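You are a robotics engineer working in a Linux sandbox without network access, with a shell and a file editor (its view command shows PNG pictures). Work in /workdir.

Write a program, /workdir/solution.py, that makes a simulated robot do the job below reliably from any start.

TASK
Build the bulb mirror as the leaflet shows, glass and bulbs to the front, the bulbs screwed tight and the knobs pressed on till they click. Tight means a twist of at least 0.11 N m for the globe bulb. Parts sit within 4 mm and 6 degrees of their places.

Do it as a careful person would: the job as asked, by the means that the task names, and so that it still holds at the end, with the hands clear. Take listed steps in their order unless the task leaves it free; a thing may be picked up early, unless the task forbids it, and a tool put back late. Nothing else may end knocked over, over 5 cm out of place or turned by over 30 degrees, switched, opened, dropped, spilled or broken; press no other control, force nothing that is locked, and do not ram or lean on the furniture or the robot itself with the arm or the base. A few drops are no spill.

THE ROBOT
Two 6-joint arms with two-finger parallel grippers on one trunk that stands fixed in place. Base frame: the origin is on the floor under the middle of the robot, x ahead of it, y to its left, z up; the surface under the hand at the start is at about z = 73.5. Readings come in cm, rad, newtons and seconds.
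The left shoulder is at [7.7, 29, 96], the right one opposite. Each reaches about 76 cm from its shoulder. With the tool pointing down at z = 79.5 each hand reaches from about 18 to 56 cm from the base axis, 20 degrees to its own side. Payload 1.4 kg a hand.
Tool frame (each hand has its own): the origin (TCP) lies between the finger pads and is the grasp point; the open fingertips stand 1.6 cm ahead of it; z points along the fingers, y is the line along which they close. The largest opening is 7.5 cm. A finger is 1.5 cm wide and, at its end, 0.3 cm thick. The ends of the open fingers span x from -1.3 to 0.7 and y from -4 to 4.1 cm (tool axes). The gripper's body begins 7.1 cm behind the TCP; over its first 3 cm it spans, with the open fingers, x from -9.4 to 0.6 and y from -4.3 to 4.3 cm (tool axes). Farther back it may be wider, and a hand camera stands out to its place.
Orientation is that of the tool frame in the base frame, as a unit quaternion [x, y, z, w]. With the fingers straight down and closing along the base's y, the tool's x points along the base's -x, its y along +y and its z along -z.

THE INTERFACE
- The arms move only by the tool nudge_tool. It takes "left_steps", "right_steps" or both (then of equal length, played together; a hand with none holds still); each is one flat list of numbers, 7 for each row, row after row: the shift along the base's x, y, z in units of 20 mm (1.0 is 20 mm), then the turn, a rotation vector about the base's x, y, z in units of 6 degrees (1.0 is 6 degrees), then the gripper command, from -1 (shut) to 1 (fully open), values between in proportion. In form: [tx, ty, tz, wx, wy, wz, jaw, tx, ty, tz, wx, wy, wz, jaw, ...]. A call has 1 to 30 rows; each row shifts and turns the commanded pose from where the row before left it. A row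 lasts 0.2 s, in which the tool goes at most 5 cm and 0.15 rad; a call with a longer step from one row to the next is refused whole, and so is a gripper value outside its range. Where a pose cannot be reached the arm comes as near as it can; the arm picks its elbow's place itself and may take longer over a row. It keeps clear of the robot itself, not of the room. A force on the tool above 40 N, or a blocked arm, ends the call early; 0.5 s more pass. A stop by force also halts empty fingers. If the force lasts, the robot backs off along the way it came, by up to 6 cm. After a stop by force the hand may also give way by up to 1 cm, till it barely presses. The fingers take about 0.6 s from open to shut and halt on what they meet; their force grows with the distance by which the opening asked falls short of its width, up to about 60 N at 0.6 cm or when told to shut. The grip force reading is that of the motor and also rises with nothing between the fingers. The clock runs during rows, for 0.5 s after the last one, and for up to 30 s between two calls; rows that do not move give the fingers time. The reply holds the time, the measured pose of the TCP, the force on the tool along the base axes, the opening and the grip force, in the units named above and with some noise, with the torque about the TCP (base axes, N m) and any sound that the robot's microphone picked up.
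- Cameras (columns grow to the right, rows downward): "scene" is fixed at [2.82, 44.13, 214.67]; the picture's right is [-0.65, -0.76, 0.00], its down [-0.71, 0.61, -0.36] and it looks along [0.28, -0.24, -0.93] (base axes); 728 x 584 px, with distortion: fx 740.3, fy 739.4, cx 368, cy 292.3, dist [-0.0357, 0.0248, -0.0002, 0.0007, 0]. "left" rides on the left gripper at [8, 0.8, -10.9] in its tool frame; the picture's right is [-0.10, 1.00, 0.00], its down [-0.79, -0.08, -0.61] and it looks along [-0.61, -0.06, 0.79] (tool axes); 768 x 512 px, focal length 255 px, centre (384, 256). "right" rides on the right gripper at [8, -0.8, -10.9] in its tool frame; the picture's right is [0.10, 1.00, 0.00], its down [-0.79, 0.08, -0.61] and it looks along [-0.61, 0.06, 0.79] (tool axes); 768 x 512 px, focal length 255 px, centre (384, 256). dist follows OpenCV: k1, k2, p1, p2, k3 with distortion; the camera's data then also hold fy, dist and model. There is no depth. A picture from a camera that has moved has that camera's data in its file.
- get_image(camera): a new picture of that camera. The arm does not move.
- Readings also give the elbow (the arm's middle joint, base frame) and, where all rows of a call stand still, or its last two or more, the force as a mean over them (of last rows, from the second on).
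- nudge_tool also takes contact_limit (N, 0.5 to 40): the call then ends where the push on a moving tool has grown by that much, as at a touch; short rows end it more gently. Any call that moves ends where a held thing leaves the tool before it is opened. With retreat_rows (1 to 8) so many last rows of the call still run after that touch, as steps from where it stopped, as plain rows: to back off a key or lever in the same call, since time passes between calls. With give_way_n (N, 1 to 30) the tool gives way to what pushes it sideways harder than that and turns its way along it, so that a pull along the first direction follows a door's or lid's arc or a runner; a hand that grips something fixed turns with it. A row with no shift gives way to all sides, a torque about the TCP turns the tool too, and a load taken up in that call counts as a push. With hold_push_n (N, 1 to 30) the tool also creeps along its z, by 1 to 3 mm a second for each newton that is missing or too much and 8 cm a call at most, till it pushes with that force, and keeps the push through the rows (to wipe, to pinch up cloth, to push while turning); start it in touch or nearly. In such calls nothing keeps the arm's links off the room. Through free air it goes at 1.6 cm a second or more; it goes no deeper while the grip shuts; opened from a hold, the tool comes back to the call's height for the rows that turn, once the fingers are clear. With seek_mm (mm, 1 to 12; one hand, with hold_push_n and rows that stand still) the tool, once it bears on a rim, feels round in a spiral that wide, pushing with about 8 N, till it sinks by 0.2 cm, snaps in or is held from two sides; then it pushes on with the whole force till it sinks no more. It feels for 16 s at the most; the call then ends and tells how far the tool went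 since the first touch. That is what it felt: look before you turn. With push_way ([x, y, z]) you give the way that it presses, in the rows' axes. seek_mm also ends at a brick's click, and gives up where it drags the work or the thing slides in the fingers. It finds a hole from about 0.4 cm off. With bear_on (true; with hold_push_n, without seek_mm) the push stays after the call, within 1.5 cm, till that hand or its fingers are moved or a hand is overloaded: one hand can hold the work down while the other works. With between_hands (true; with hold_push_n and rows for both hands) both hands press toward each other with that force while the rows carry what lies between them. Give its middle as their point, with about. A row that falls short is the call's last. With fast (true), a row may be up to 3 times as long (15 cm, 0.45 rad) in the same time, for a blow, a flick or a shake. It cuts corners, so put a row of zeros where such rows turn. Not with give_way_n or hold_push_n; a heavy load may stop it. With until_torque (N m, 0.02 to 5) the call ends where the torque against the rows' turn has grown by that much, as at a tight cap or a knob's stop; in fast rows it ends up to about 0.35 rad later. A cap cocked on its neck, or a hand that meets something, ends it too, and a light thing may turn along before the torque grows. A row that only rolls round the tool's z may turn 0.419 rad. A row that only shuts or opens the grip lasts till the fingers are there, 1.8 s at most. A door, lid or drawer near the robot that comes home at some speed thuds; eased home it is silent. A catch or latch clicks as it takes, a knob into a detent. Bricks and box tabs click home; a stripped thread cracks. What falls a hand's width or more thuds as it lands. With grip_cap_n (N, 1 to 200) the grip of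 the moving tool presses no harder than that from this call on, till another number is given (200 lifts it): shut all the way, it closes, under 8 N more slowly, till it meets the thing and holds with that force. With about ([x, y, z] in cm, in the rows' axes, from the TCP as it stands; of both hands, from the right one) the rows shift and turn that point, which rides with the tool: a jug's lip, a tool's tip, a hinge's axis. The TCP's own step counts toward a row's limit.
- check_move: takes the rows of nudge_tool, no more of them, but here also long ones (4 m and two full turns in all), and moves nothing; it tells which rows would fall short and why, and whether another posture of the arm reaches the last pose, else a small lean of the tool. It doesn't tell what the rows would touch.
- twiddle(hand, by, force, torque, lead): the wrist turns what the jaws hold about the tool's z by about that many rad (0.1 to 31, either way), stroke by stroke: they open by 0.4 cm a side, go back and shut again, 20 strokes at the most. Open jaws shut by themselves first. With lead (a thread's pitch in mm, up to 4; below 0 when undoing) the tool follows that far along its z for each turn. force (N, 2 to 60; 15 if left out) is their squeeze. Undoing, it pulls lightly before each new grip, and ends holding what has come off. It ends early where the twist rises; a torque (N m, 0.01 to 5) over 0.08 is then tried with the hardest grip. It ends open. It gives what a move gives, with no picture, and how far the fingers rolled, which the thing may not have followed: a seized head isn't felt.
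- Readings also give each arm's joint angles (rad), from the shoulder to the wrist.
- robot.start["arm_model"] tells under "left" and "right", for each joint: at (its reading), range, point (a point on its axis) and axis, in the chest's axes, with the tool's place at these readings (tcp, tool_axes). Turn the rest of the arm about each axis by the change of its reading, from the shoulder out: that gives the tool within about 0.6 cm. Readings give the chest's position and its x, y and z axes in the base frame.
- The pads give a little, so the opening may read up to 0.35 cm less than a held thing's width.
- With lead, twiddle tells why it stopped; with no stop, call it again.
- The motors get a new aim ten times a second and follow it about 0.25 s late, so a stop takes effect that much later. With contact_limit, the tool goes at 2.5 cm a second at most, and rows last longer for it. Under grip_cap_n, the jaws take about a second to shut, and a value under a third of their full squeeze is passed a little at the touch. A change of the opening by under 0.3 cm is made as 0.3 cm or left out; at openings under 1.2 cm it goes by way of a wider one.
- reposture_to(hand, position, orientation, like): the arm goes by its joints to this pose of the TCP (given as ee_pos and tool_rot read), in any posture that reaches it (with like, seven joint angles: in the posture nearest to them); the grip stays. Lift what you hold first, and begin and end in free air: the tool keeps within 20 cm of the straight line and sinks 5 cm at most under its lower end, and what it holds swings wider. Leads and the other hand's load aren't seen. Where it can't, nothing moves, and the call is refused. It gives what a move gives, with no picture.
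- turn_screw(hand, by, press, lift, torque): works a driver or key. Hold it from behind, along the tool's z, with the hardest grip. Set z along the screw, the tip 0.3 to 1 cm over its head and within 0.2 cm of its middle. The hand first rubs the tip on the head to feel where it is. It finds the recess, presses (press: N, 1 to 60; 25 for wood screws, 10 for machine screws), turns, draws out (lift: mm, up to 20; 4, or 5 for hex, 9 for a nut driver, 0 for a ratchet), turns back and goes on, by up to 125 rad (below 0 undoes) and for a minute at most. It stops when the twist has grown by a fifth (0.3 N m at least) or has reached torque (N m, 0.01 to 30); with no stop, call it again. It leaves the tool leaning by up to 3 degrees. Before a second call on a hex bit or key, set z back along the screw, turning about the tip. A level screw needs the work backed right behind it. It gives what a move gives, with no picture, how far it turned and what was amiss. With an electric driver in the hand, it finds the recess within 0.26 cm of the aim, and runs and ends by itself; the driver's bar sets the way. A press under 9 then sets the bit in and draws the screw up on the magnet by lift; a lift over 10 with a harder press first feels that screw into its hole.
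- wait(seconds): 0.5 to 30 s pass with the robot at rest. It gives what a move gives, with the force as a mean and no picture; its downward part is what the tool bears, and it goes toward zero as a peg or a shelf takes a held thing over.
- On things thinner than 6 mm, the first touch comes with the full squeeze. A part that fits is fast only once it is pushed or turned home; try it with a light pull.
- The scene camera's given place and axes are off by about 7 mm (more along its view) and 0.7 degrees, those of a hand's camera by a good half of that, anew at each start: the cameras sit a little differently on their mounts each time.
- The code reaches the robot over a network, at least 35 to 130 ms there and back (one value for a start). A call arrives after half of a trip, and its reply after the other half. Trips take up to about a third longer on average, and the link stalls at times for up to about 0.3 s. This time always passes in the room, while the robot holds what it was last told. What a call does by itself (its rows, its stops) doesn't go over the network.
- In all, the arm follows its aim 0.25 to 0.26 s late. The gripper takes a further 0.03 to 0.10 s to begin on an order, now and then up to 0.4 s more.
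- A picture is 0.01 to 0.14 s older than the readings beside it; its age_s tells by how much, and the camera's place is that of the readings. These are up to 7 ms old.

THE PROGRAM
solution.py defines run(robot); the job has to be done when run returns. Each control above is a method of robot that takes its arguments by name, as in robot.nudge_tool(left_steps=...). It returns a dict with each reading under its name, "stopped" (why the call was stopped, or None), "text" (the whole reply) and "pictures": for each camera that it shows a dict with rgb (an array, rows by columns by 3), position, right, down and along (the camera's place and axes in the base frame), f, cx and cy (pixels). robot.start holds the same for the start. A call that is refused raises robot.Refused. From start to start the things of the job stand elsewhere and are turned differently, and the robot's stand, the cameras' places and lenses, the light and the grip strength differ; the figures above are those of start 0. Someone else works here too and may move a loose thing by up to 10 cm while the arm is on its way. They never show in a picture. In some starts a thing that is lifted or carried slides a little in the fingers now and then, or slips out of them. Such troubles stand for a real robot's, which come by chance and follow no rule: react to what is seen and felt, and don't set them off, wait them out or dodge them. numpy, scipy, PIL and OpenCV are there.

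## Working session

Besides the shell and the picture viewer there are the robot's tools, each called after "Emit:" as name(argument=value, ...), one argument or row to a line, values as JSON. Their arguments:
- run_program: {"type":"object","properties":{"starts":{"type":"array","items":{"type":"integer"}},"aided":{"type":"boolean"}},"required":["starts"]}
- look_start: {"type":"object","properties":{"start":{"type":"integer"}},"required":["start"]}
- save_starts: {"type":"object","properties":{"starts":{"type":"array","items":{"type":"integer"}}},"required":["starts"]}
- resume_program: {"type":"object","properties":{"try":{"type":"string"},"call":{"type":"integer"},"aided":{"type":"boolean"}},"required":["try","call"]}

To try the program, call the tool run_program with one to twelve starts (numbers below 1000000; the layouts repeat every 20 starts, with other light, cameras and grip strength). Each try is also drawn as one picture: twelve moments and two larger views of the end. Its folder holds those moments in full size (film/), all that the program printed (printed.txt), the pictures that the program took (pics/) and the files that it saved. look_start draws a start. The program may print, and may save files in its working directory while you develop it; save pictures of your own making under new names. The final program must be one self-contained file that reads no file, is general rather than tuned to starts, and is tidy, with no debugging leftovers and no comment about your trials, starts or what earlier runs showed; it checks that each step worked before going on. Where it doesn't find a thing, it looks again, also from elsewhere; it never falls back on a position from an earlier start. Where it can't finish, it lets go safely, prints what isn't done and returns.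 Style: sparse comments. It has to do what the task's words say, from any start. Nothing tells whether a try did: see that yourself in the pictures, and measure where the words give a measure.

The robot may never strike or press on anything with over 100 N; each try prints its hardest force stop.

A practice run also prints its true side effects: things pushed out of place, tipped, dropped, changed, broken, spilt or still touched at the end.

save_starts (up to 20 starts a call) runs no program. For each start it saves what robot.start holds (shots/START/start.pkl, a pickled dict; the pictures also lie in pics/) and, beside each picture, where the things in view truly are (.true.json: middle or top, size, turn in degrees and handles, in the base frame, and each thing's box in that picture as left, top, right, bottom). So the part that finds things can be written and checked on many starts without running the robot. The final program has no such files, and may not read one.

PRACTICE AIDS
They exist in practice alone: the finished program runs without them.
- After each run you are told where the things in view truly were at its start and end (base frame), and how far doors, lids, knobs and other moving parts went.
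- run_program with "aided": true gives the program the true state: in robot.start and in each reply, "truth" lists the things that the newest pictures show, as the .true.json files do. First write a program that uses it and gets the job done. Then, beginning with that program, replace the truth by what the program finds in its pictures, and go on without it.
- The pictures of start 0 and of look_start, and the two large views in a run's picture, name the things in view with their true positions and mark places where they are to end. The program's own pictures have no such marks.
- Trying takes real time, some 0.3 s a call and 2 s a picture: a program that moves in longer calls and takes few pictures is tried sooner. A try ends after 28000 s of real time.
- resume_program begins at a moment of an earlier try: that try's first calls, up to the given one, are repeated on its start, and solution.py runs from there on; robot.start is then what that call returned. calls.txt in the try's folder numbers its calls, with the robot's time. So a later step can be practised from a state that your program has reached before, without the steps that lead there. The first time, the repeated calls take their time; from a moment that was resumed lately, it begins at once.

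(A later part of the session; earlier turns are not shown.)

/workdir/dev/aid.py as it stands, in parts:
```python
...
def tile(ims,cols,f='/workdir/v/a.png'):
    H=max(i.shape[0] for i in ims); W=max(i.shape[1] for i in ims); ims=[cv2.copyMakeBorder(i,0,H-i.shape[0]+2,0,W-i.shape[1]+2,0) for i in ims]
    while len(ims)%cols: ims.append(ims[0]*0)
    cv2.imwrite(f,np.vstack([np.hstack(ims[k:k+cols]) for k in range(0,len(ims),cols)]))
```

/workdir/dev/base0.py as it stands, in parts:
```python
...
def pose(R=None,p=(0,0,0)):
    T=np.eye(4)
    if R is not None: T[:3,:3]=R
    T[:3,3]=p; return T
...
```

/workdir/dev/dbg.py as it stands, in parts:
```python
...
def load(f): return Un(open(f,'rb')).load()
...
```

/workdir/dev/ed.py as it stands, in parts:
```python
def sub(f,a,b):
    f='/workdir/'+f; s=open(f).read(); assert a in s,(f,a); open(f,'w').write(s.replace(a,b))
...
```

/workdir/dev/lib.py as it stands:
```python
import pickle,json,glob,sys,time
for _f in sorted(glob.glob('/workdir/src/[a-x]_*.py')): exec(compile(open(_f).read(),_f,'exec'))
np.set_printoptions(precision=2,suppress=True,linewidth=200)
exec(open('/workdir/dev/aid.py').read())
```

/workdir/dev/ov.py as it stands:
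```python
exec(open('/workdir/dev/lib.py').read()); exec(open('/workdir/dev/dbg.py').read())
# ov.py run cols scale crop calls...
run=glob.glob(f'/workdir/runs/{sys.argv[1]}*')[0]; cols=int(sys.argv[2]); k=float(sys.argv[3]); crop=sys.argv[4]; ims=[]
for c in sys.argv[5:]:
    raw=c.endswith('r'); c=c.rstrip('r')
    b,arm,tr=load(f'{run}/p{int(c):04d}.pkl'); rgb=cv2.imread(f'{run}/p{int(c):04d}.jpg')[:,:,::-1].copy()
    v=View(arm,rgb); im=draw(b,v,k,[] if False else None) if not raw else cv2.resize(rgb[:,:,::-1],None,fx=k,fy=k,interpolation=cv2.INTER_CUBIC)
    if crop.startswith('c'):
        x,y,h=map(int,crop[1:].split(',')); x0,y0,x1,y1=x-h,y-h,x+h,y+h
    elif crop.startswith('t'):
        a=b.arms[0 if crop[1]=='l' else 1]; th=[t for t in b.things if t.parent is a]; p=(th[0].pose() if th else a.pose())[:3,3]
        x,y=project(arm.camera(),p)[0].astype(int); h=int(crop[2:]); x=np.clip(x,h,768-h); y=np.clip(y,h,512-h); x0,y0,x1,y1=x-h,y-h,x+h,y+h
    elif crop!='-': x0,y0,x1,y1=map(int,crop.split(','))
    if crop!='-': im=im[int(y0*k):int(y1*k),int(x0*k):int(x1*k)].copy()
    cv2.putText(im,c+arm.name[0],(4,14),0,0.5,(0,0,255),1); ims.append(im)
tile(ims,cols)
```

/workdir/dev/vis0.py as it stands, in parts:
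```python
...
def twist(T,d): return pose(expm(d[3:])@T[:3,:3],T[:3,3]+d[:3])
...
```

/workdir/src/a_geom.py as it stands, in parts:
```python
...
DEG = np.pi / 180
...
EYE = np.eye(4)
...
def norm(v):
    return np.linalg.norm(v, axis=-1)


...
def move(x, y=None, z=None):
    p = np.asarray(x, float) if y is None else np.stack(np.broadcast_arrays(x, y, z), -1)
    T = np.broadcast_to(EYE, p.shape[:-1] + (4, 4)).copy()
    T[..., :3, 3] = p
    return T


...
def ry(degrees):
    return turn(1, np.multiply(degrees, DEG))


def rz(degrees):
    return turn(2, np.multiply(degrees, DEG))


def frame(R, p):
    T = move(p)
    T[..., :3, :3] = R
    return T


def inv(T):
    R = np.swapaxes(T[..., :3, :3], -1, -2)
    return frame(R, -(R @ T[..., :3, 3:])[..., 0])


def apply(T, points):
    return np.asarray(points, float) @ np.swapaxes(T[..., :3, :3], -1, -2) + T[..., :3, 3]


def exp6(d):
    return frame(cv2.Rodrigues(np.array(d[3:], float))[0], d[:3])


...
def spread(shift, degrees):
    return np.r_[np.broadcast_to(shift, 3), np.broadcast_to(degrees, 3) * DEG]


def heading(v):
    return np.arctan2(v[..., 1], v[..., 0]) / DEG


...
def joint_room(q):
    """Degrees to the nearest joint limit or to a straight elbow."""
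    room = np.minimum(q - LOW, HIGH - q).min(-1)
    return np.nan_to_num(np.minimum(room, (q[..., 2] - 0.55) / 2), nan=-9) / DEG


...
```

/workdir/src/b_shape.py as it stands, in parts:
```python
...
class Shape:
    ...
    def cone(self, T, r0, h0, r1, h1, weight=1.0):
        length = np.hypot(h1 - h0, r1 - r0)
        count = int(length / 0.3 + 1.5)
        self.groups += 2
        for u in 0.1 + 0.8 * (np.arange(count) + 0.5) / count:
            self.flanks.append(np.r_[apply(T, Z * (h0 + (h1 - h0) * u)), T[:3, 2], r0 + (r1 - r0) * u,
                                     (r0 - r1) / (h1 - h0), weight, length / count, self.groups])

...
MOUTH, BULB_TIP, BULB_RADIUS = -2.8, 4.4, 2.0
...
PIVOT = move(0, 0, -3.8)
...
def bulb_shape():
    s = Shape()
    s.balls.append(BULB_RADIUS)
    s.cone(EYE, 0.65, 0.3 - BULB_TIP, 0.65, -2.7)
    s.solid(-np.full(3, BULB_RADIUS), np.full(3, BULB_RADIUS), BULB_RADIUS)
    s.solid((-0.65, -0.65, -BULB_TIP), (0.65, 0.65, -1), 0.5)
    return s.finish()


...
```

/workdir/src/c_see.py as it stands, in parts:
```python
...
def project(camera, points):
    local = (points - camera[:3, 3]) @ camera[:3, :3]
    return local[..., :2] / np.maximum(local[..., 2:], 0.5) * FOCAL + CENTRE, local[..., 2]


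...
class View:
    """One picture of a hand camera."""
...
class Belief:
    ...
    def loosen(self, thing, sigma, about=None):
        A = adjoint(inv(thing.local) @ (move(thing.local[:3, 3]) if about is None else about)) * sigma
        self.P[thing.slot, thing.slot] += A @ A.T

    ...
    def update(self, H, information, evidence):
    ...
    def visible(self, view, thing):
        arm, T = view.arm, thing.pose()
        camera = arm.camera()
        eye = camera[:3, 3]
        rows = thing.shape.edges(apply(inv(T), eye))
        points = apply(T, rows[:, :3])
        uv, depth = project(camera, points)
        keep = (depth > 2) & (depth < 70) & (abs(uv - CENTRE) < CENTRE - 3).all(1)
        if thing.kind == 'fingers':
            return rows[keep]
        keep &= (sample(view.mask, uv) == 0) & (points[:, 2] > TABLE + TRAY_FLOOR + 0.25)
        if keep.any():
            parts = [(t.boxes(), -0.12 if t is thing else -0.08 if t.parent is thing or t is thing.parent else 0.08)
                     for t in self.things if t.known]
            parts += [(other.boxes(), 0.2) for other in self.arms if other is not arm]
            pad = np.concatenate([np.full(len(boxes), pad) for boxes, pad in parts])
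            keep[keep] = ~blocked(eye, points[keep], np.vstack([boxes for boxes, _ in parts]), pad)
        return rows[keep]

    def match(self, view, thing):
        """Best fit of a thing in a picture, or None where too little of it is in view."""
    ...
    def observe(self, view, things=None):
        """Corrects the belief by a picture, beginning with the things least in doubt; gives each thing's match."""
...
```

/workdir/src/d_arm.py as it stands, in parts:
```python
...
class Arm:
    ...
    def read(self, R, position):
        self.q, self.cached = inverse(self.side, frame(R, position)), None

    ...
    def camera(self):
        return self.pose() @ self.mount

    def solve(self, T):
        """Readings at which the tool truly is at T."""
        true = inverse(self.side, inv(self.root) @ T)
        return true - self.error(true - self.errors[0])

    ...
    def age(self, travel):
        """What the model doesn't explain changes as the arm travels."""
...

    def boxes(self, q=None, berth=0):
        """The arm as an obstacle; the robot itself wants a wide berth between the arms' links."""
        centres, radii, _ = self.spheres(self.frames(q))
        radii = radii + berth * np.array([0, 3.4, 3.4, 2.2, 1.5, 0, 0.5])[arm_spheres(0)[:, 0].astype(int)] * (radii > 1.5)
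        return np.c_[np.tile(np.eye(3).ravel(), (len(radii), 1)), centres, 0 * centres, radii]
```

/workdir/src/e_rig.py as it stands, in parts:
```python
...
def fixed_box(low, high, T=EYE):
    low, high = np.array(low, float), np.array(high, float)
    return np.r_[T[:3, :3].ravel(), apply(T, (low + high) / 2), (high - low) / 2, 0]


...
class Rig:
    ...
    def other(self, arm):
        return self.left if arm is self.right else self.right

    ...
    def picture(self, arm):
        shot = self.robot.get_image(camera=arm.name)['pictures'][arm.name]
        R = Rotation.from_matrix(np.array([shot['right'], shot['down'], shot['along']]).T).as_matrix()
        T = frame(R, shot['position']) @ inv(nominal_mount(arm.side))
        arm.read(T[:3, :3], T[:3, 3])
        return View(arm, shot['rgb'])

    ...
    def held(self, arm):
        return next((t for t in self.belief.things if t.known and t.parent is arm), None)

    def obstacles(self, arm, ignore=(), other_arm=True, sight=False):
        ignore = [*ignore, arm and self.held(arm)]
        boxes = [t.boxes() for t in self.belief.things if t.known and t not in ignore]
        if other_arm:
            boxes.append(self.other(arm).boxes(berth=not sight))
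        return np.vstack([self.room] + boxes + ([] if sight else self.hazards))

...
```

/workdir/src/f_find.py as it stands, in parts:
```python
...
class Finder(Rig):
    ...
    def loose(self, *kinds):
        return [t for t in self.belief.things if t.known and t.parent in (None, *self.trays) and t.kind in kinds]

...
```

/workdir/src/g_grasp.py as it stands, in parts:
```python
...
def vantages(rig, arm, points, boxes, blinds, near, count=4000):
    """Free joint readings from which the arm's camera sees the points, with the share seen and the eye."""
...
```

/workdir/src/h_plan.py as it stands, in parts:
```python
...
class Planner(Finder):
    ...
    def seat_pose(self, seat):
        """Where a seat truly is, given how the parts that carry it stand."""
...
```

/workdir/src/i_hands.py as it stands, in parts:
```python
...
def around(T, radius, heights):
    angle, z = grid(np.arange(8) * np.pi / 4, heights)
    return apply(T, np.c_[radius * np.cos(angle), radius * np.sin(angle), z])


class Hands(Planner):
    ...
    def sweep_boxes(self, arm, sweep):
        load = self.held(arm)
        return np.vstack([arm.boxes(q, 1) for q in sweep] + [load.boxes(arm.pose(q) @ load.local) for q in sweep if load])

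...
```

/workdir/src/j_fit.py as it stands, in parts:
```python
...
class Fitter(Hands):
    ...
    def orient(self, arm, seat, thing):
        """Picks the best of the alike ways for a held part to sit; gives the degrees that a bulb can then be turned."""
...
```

View /workdir/v/a.png

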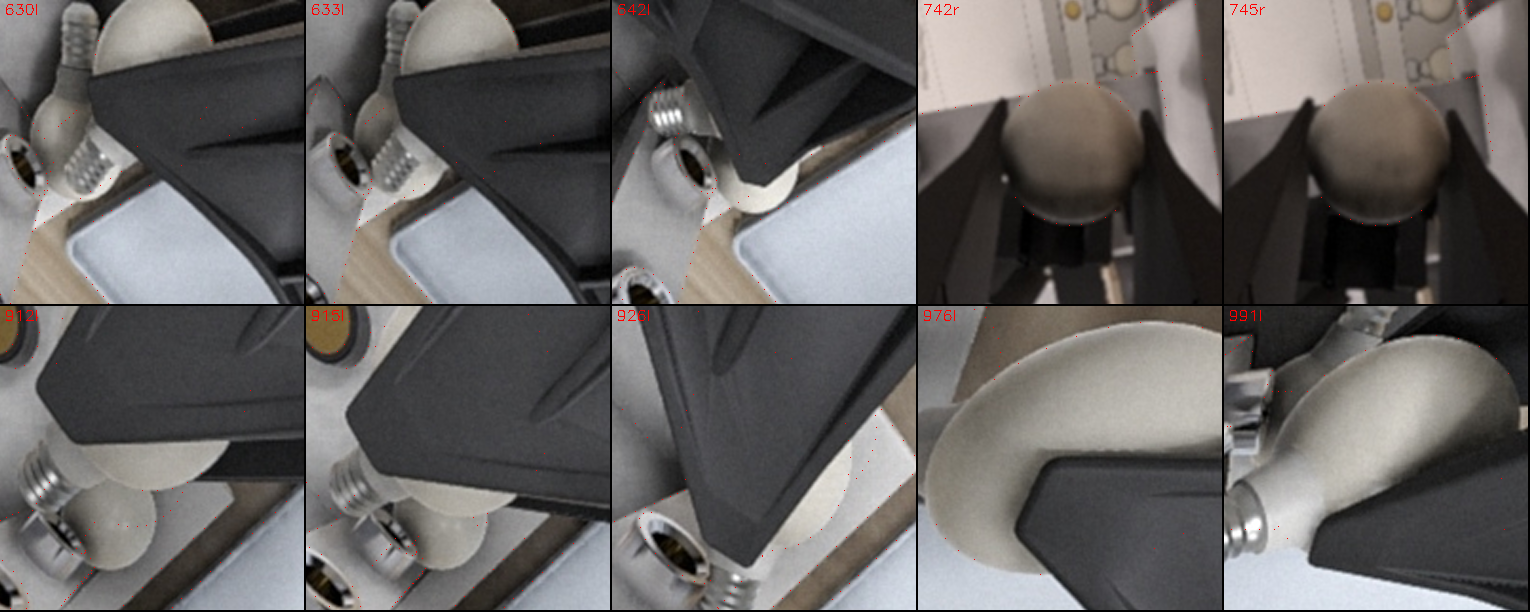

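```bash
cd /workdir; cat > dev/t2.py <<'EOF'
exec(open('/workdir/dev/lib.py').read()); exec(open('/workdir/dev/dbg.py').read()); exec(open('/workdir/dev/common.py').read())
for f in sorted(glob.glob('/workdir/runs/024_start5/p*.pkl')):
    c=int(f[-8:-4])
    if c in (441,) or 443<c<475 or 513<c<524 or 612<c<624 or 708<c<735:
        b,a,tr=load(f); tray=b.things[0]
        print(c,a.name[0],tray.pose()[:3,3],heading(tray.pose()[:3,0]).round(1),' '.join('(%.1f,%.1f|%.0f,%.0f)'%(*t.pose()[:2,3],*(t.pose()[:2,2]/DEG)) for t in b.things if t.kind=='bulb' and t.known))
EOF
python dev/t2.py;  python dev/ov.py 024_start5 3 0.66 - 441 516 519 616 619 730
```

```text
441 r [0. 0. 0.] 0.0 (36.2,-42.6|1,1) (34.9,-35.4|1,0) (33.7,-28.1|1,-1) (43.6,-41.4|2,1) (42.3,-34.1|2,-1) (41.1,-26.8|2,-1)
444 r [0. 0. 0.] 0.0 (36.2,-42.8|0,1) (34.9,-35.6|1,0) (33.7,-28.3|1,-1) (43.6,-41.6|1,1) (42.3,-34.3|2,-1) (41.1,-27.0|2,-1)
446 r [0. 0. 0.] 0.0 (36.2,-42.9|0,1) (35.0,-35.6|1,0) (33.7,-28.3|1,-1) (43.6,-41.6|1,1) (42.3,-34.3|2,-1) (41.1,-27.1|2,-0)
448 r [0. 0. 0.] 0.0 (34.1,-36.6|1,1) (34.2,-29.2|1,0) (34.2,-21.8|1,-1) (41.6,-36.6|2,0) (41.6,-29.3|2,-1) (41.7,-21.9|2,-1)
450 r [0. 0. 0.] 0.0 (34.1,-36.6|1,1) (34.2,-29.2|1,0) (34.2,-21.8|1,-1) (41.6,-36.6|2,0) (41.6,-29.3|2,-1) (41.7,-21.9|2,-1)
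452 r [0. 0. 0.] 0.0 (34.1,-36.6|1,1) (34.2,-29.2|1,0) (34.2,-21.8|1,-1) (41.6,-36.6|2,0) (41.7,-29.3|2,-1) (41.7,-21.9|2,-1)
454 r [0. 0. 0.] 0.0 (34.1,-36.6|1,1) (34.2,-29.2|1,0) (34.2,-21.8|1,-1) (41.6,-36.7|2,0) (41.7,-29.3|2,-1) (41.7,-21.9|2,-1)
456 r [0. 0. 0.] 0.0 (34.1,-36.6|1,1) (34.2,-29.2|1,0) (34.2,-21.8|1,-1) (41.6,-36.7|2,0) (41.7,-29.3|2,-1) (41.7,-21.9|2,-1)
458 r [0. 0. 0.] 0.0 (34.1,-36.6|1,1) (34.2,-29.3|1,0) (34.2,-21.9|1,-1) (41.6,-36.7|2,0) (41.7,-29.3|2,-1) (41.8,-21.9|2,-1)
460 r [0. 0. 0.] 0.0 (34.1,-36.6|1,1) (34.2,-29.3|1,0) (34.2,-21.9|1,-1) (41.6,-36.7|2,0) (41.7,-29.3|2,-1) (41.8,-21.9|2,-1)
463 r [0. 0. 0.] 0.0 (34.1,-36.6|1,1) (34.2,-29.2|1,0) (34.2,-21.9|1,-1) (41.6,-36.7|2,0) (41.7,-29.3|2,-1) (41.7,-21.9|2,-1)
465 r [0. 0. 0.] 0.0 (34.1,-36.6|1,1) (34.2,-29.2|1,0) (34.2,-21.9|1,-1) (41.6,-36.7|2,0) (41.7,-29.3|2,-1) (41.7,-21.9|2,-1)
467 r [0. 0. 0.] 0.0 (34.1,-36.6|1,1) (34.2,-29.2|1,0) (34.2,-21.9|1,-1) (41.6,-36.7|2,0) (41.7,-29.3|2,-1) (41.8,-21.9|2,-1)
471 l [0. 0. 0.] 0.0 (34.1,-36.6|1,1) (34.2,-29.2|1,0) (34.3,-21.9|1,-1) (41.6,-36.7|2,0) (41.7,-29.3|2,-1) (41.8,-22.0|2,-1)
473 l [0. 0. 0.] 0.0 (34.1,-36.6|1,1) (34.2,-29.3|1,0) (34.3,-21.9|1,-1) (41.6,-36.7|2,0) (41.7,-29.3|2,-1) (41.8,-22.0|2,-1)
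516 r [0. 0. 0.] 0.0 (34.1,-36.6|1,1) (34.2,-29.2|1,0) (34.3,-21.9|0,-1) (41.6,-36.7|2,0) (41.7,-29.3|2,-1) (41.8,-22.0|2,-1)
519 r [0. 0. 0.] 0.0 (35.0,-35.6|1,1) (35.1,-28.3|1,-0) (35.3,-20.9|1,-1) (42.5,-35.7|2,0) (42.6,-28.4|2,-1) (42.7,-21.0|2,-1)
523 r [0. 0. 0.] 0.0 (34.9,-35.5|1,1) (35.2,-28.3|1,-0) (35.3,-20.9|1,-1) (42.5,-35.8|2,0) (42.6,-28.4|2,-1) (42.7,-21.0|2,-1)
616 r [0. 0. 0.] 0.0 (35.1,-28.3|1,0) (35.2,-20.9|1,-1) (42.4,-35.7|1,1) (42.6,-28.4|2,-1) (42.7,-21.0|2,-1)
618 r [0. 0. 0.] 0.0 (35.1,-28.3|1,0) (35.2,-20.9|1,-1) (42.4,-35.7|1,1) (42.5,-28.4|2,-1) (42.7,-21.0|2,-1)
623 r [0. 0. 0.] 0.0 (35.0,-28.2|1,0) (35.2,-20.9|1,-1) (42.4,-35.8|1,1) (42.5,-28.4|2,-1) (42.7,-21.0|2,-1)
710 r [0. 0. 0.] 0.0 (44.6,9.0|-57,5) (41.3,-36.8|2,1) (41.4,-29.4|2,-1) (41.5,-22.0|2,-0)
713 r [0. 0. 0.] 0.0 (44.6,9.0|-57,5) (42.2,-35.8|2,1) (42.3,-28.4|2,-1) (42.5,-21.0|2,-0)
717 r [0. 0. 0.] 0.0 (44.6,9.0|-57,5) (42.2,-35.8|2,1) (42.3,-28.4|2,-1) (42.5,-21.1|2,-0)
719 r [0. 0. 0.] 0.0 (44.6,9.0|-57,5) (42.3,-35.9|1,1) (42.3,-28.5|2,-1) (42.5,-21.1|2,-0)
731 r [0. 0. 0.] 0.0 (44.6,9.0|-57,5) (42.2,-35.8|2,1) (42.3,-28.4|2,-1) (42.5,-21.1|2,-0)
733 r [0. 0. 0.] 0.0 (44.6,9.0|-57,5) (42.2,-35.8|2,1) (42.3,-28.4|2,-1) (42.5,-21.1|2,-0)Traceback (most recent call last):
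  File "/workdir/dev/ov.py", line 6, in <module>
    b,arm,tr=load(f'{run}/p{int(c):04d}.pkl'); rgb=cv2.imread(f'{run}/p{int(c):04d}.jpg')[:,:,::-1].copy()
             ~~~~^^^^^^^^^^^^^^^^^^^^^^^^^^^^
  File "<string>", line 39, in load
FileNotFoundError: [Errno 2] No such file or directory: '/workdir/runs/024_start5/p0619.pkl'
```

View /workdir/v/a.png

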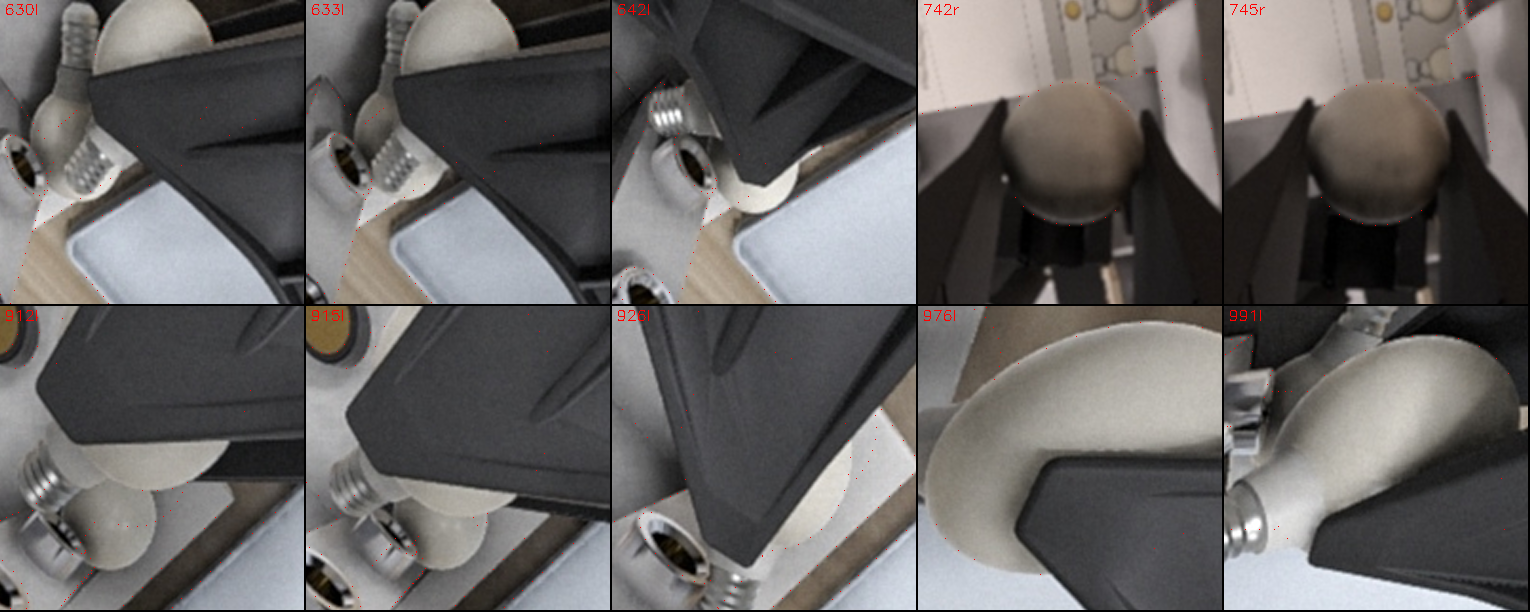

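```bash
cd /workdir; python dev/ov.py 024_start5 3 0.66 - 441 448 516 519 616 710
```

```text
(no output)
```

View /workdir/v/a.png

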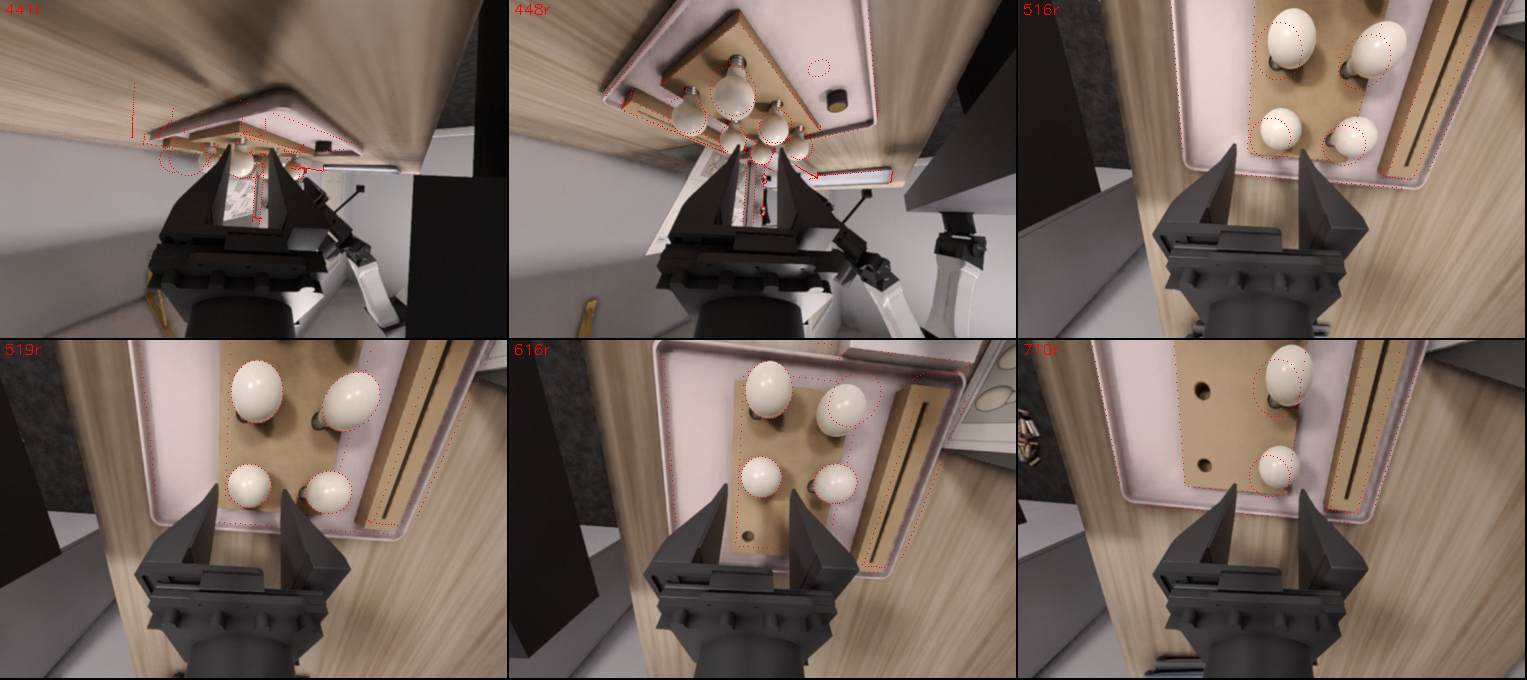

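```bash
cd /workdir; cat >> dev/dbg.py <<'EOF'
def at_picture(run,check,call,errors=True):
    """The rig of a checkpoint with the arms as they stood at a later picture."""
    run=__import__('glob').glob(f'/workdir/runs/{run}*')[0]
    s,n=load(f'{run}/c{check:04d}.pkl'); b,a,tr=load(f'{run}/p{call:04d}.pkl'); arm=s.belief.arms[b.arms.index(a)]
    for x,y in zip(s.belief.arms,b.arms):
        x.age(abs(x.q-y.q).max()); x.q,x.gap,x.way,x.cached=y.q,y.gap,y.way,None
    return s,View(arm,cv2.imread(f'{run}/p{call:04d}.jpg')[:,:,::-1].copy())
EOF
cat > dev/t2.py <<'EOF'
exec(open('/workdir/dev/lib.py').read()); exec(open('/workdir/dev/dbg.py').read()); exec(open('/workdir/dev/common.py').read())
s,v=at_picture('024_start5',513,516); b=s.belief
m=b.observe(v); print([(t.kind,t.pose()[:2,3],round(x.score,2),round(x.size)) for t,x in m.items()])
for t in s.loose('bulb'):
    b.loosen(t,spread(0.02,(12,12,0)),t.local@PIVOT); x=b.match(v,t)
    if x: print(t.pose()[:2,3],x.score,x.surprise,x.doubt,x.size,x.twist[:3],x.twist[3:]/DEG)
s,v=at_picture('024_start5',737,742); arm=s.right; seat=s.seats[9]; thing=s.held(arm); how=seat.how; s.orient(arm,seat,thing)
at=lambda h: s.seat_pose(seat)@move(0,0,how.stroke+h)
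sweep = arm.solve(at(np.linspace(-how.stroke, 2, 4)) @ inv(thing.local))
sweep = [*sweep, arm.solve(at(-how.stroke) @ inv(thing.local) @ move(0, 0, -4))]
for name,sw in (('short',sweep),('long',sweep+list(arm.solve(at(0) @ rz(-np.arange(30, 151, 30)) @ inv(thing.local))))):
    sw=[q for q in sw if joint_room(q)>0]
    boxes = np.vstack([s.obstacles(s.left), s.sweep_boxes(arm, sw)])
    pts=around(at(0)@move(0,0,-BULB_TIP),2.2,(0.2,1.6))
    for near in ((13,24),(20,32)):
        q,seen,eye=vantages(s,s.left,pts,boxes,s.obstacles(s.left,sight=True),near); print(name,near,len(q),np.sort(seen)[::-1][:8],(eye-pts.mean(0))[np.argsort(-seen)[:3]].round().tolist())
print(s.left.pose()[:3,3],arm.pose()[:3])
EOF
python dev/t2.py
```

```text
[('bulb tray', array([ 39.6 , -29.28]), np.float64(0.43), 332), ('bulb', array([ 34.09, -36.59]), np.float64(0.06), 118), ('bulb', array([ 41.58, -36.69]), np.float64(0.09), 119), ('bulb', array([ 34.18, -29.24]), np.float64(0.06), 140), ('bulb', array([ 41.66, -29.33]), np.float64(0.07), 141)]
[ 34.09 -36.59] 0.4920434627970998 1.6094489291532863 12.674695283215119 117.98559759750924 [-0.93  0.87  0.01] [-12.99 -13.86  -0.  ]
[ 34.18 -29.24] 0.4929617051869647 1.6109499941033876 16.229458241410402 140.00560393543873 [-0.89  0.91  0.01] [-13.65 -13.28  -0.01]
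[ 41.58 -36.69] 0.3284624006440454 1.5811946534499004 12.392536580359584 119.26805811467662 [-0.92  0.82  0.01] [-12.39 -13.53   0.01]
[ 41.66 -29.33] 0.34663752755253363 1.927330101730725 15.846595955715307 141.15213400335108 [-1.07  1.    0.02] [-15.   -16.04   0.  ]
short (13, 24) 1 [1.] [[-4.0, 14.0, 15.0]]
short (20, 32) 19 [1.   1.   1.   1.   1.   1.   1.   0.94] [[-0.0, 29.0, 9.0], [-11.0, 20.0, 22.0], [-7.0, 8.0, 30.0]]
long (13, 24) 0 [] []
long (20, 32) 9 [1.   1.   1.   1.   1.   1.   1.   0.94] [[-7.0, 18.0, 20.0], [-6.0, 25.0, 18.0], [-9.0, 9.0, 27.0]]
[ 27.06  42.11 104.03] [[ -0.52  -0.     0.85  40.82]
 [ -0.83   0.25  -0.5  -12.09]
 [ -0.21  -0.97  -0.13  80.9 ]]
```

```bash
cd /workdir; cat > dev/t.py <<'EOF'
exec(open('/workdir/dev/ed.py').read())
sub('src/a_geom.py','''    return frame(cv2.Rodrigues(np.array(d[3:], float))[0], d[:3])
''','''    half = cv2.Rodrigues(np.array(d[3:], float) / 2)[0]
    return frame(half @ half, half @ d[:3])
''')
sub('src/b_shape.py','''    s.cone(EYE, 0.65, 0.3 - BULB_TIP, 0.65, -2.7)
''','''    s.cone(EYE, 0.65, 0.3 - BULB_TIP, 0.65, -2.7, 1.5)
    s.cone(EYE, 0.68, -2.65, 1.0, -1.8)
''')
sub('src/d_arm.py','''    def boxes(self, q=None, berth=0):''','''    def blinds(self):
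        """The arm as something that hides things; each finger is a few thin plates."""
        plates = [move(-0.3, 0.25, -1) @ ry(0), move(-1.9, 0.3, -1.2) @ ry(32), move(-2.6, 0.6, -4.6) @ ry(0)]
        halves = [(1.0, 0.25, 2.6), (0.9, 0.3, 2.7), (3.3, 0.6, 2.0)]
        fingers = [fixed_box(-np.array(half), half, self.pose() @ move(0, sign * (self.gap / 2 + half[1]), 0) @ plate)
                   for plate, half in zip(plates, halves) for sign in (-1, 1)]
        return np.vstack([self.boxes(), fingers])

    def boxes(self, q=None, berth=0):''')
sub('src/d_arm.py','''        plates = [move(-0.3, 0.25, -1) @ ry(0), move(-1.9, 0.3, -1.2) @ ry(32), move(-2.6, 0.6, -4.6) @ ry(0)]
        halves = [(1.0, 0.25, 2.6), (0.9, 0.3, 2.7), (3.3, 0.6, 2.0)]
''','''        plates = [move(-0.3, 0, -1), move(-2.15, 0, -1.5) @ ry(34), move(-2.4, 0, -4.4)]
        halves = [(1.0, 0.25, 2.6), (1.0, 0.3, 3.0), (3.1, 0.6, 2.0)]
''')
sub('src/c_see.py','parts += [(other.boxes(), 0.2) for other','parts += [(other.blinds(), 0.15) for other')
sub('src/e_rig.py','boxes.append(self.other(arm).boxes(berth=not sight))','boxes.append(self.other(arm).blinds() if sight else self.other(arm).boxes(berth=1))')
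EOF
python dev/t.py; cat dev/aid.py | head -30; cat > dev/t2.py <<'EOF'
exec(open('/workdir/dev/lib.py').read()); exec(open('/workdir/dev/dbg.py').read()); exec(open('/workdir/dev/common.py').read())
run='/workdir/runs/024_start5'; ims=[]
for c in map(int,sys.argv[1:]):
    b,arm,tr=load(f'{run}/p{c:04d}.pkl'); b.P=np.zeros((len(b.P),)*2); v=View(arm,cv2.imread(f'{run}/p{c:04d}.jpg')[:,:,::-1].copy())
    t=[t for t in b.things if t.known and isinstance(t.parent,Arm)][0]
    b.loosen(t,spread((0.12,0.1,0.12),(12,12,12)),EYE); out=[]
    for k in range(2):
        x=b.match(v,t); out.append('%.2f/%.1f/%.0f'%(x.score,x.surprise,x.size)); P=b.P.copy(); b.update(*x.measurement); b.P=P
    print(c,out,t.local[:3,3],t.local[:3,2]/DEG)
    uv=project(arm.camera(),apply(t.pose(),(0,0,-2.2)))[0]; d=norm(project(arm.camera(),apply(t.pose(),[(0,0,2),(0,0,-4.4),(2,0,0),(0,2,0)]))[0]-uv).max()*1.25
    k=150/d; M=np.array([[k,0,150-k*uv[0]],[0,k,150-k*uv[1]]]); im=cv2.warpAffine(v.rgb[:,:,::-1],M,(300,300),flags=cv2.INTER_CUBIC)
    for p in project(arm.camera(),apply(t.pose(),b.visible(v,t)[:,:3]))[0]: cv2.circle(im,tuple(np.rint(M@np.r_[p,1]).astype(int).tolist()),1,(0,0,255),-1)
    cv2.putText(im,str(c),(4,14),0,0.5,(0,0,255),1); ims.append(im)
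tile(ims,5)
EOF
python dev/t2.py 530 536 550 557 560 568 630 633 642 912 915 926 976 979 991
```

```text
import os
os.environ["OMP_NUM_THREADS"]=os.environ["OPENBLAS_NUM_THREADS"]="1"
LIE=rx(-90)
def from_truth(t):
    n=t['name'].split()[-1]; c=np.array(t['centre']); R=rz(t['yaw']); z0=t['foot_top_z'][0]
    if n=='tray': return ('bulb tray' if 'bulb' in t['name'] else 'frame tray'),move(c[0],c[1],73.5)@R
    if n=='post': return n,move(c[0],c[1],c[2]-0.65)@R@move(0,-11.55,0)@LIE
    if n=='rail': return n,move(c[0],c[1],c[2]-0.65)@R@LIE
    if n=='bulb': return n,move(c[0],c[1],78.48)
    return n,move(c[0],c[1],z0)@R
def draw(b,view,k=1,things=None):
    im=cv2.resize(view.rgb[:,:,::-1],None,fx=k,fy=k,interpolation=cv2.INTER_CUBIC).copy()
    for t in things or b.things:
        if not t.known: continue
        rows=b.visible(view,t)
        for u in project(view.arm.camera(),apply(t.pose(),rows[:,:3]))[0]: cv2.circle(im,(int((u[0]+.5)*k),int((u[1]+.5)*k)),0 if k<2 else 1,(0,0,255),-1)
    return im
def tile(ims,cols,f='/workdir/v/a.png'):
    H=max(i.shape[0] for i in ims); W=max(i.shape[1] for i in ims); ims=[cv2.copyMakeBorder(i,0,H-i.shape[0]+2,0,W-i.shape[1]+2,0) for i in ims]
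    while len(ims)%cols: ims.append(ims[0]*0)
    cv2.imwrite(f,np.vstack([np.hstack(ims[k:k+cols]) for k in range(0,len(ims),cols)]))
530 ['0.54/0.9/131', '0.52/0.1/179'] [ 0.01 -0.01  0.04] [ 29.     1.98 -49.37]
536 ['0.48/1.4/236', '0.52/1.4/177'] [ 0.08 -0.07  0.09] [ 26.69  10.63 -49.57]
550 ['0.64/1.3/150', '0.61/0.8/155'] [ 0.04 -0.03  0.14] [ 32.12  13.49 -45.49]
557 ['0.55/1.2/90', '0.53/0.3/86'] [-0.05  0.03  0.25] [ 19.39  -9.2  -53.13]
560 ['0.80/1.6/89', '0.77/0.7/90'] [-0.05 -0.1   0.19] [ 33.83  14.   -44.07]
568 ['0.81/1.5/72', '0.75/0.3/78'] [-0.1  -0.09  0.12] [ 39.18   4.95 -41.51]
630 ['0.71/1.1/58', '0.68/0.3/65'] [ 0.07 -0.01 -0.05] [  7.52   2.33 -56.75]
633 ['0.77/0.8/66', '0.83/0.2/62'] [ 0.11 -0.04 -0.1 ] [ 11.96  -3.62 -55.92]Traceback (most recent call last):
  File "/workdir/dev/t2.py", line 8, in <module>
    x=b.match(v,t); out.append('%.2f/%.1f/%.0f'%(x.score,x.surprise,x.size)); P=b.P.copy(); b.update(*x.measurement); b.P=P
                                                 ^^^^^^^
AttributeError: 'NoneType' object has no attribute 'score'
```

View /workdir/v/a.png

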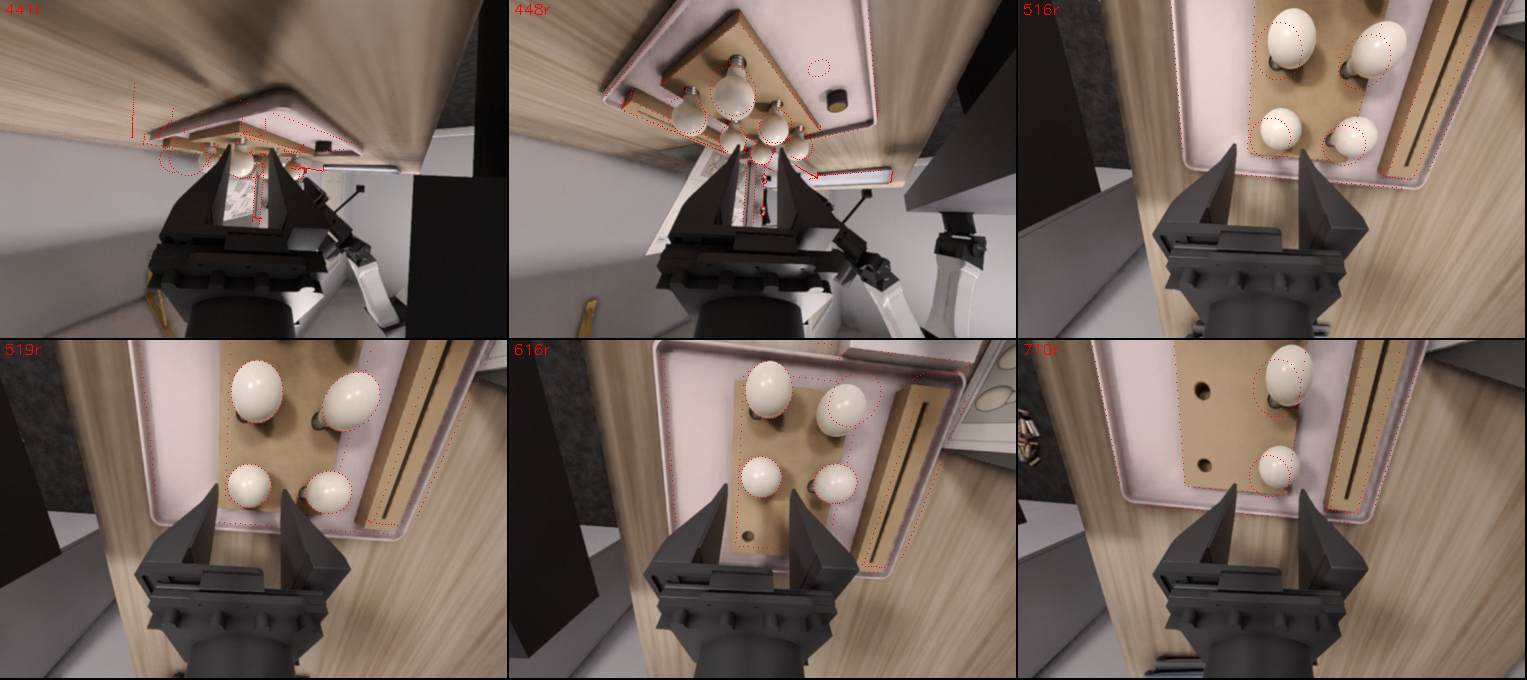

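```bash
cd /workdir; ls; wc -l src/*.py; ls dev; ls -d */ | head -50
```

```text
dev
pics
runs
shots
solution.py
src
start0
v
   196 src/a_geom.py
   225 src/b_shape.py
   323 src/c_see.py
   106 src/d_arm.py
   281 src/e_rig.py
   169 src/f_find.py
   208 src/g_grasp.py
   285 src/h_plan.py
   339 src/i_hands.py
   202 src/j_fit.py
   268 src/k_build.py
  2602 total
S.pkl
S2.pkl
aid.py
ba.py
ba2.py
base0.py
cl.py
common.py
crops.py
dbg.py
det0.py
det1.py
e1.py
e2.py
e3.py
ed.py
fing.pkl
fing.py
kfit.py
kfit2.py
kin.py
last.sh
lay.py
lib.py
mk.sh
mock.py
mont.py
ortho.py
ov.py
ov0.py
ovw.py
plan0.py
planall.sh
plot.py
shape0.py
smoke.sh
t.py
t2.py
vis0.py
x1.py
x2.py
x3.py
x4.py
x5.py
x6.py
x7.py
x8.py
x9.py
xf.py
xg.py
dev/
pics/
runs/
shots/
src/
start0/
v/
```

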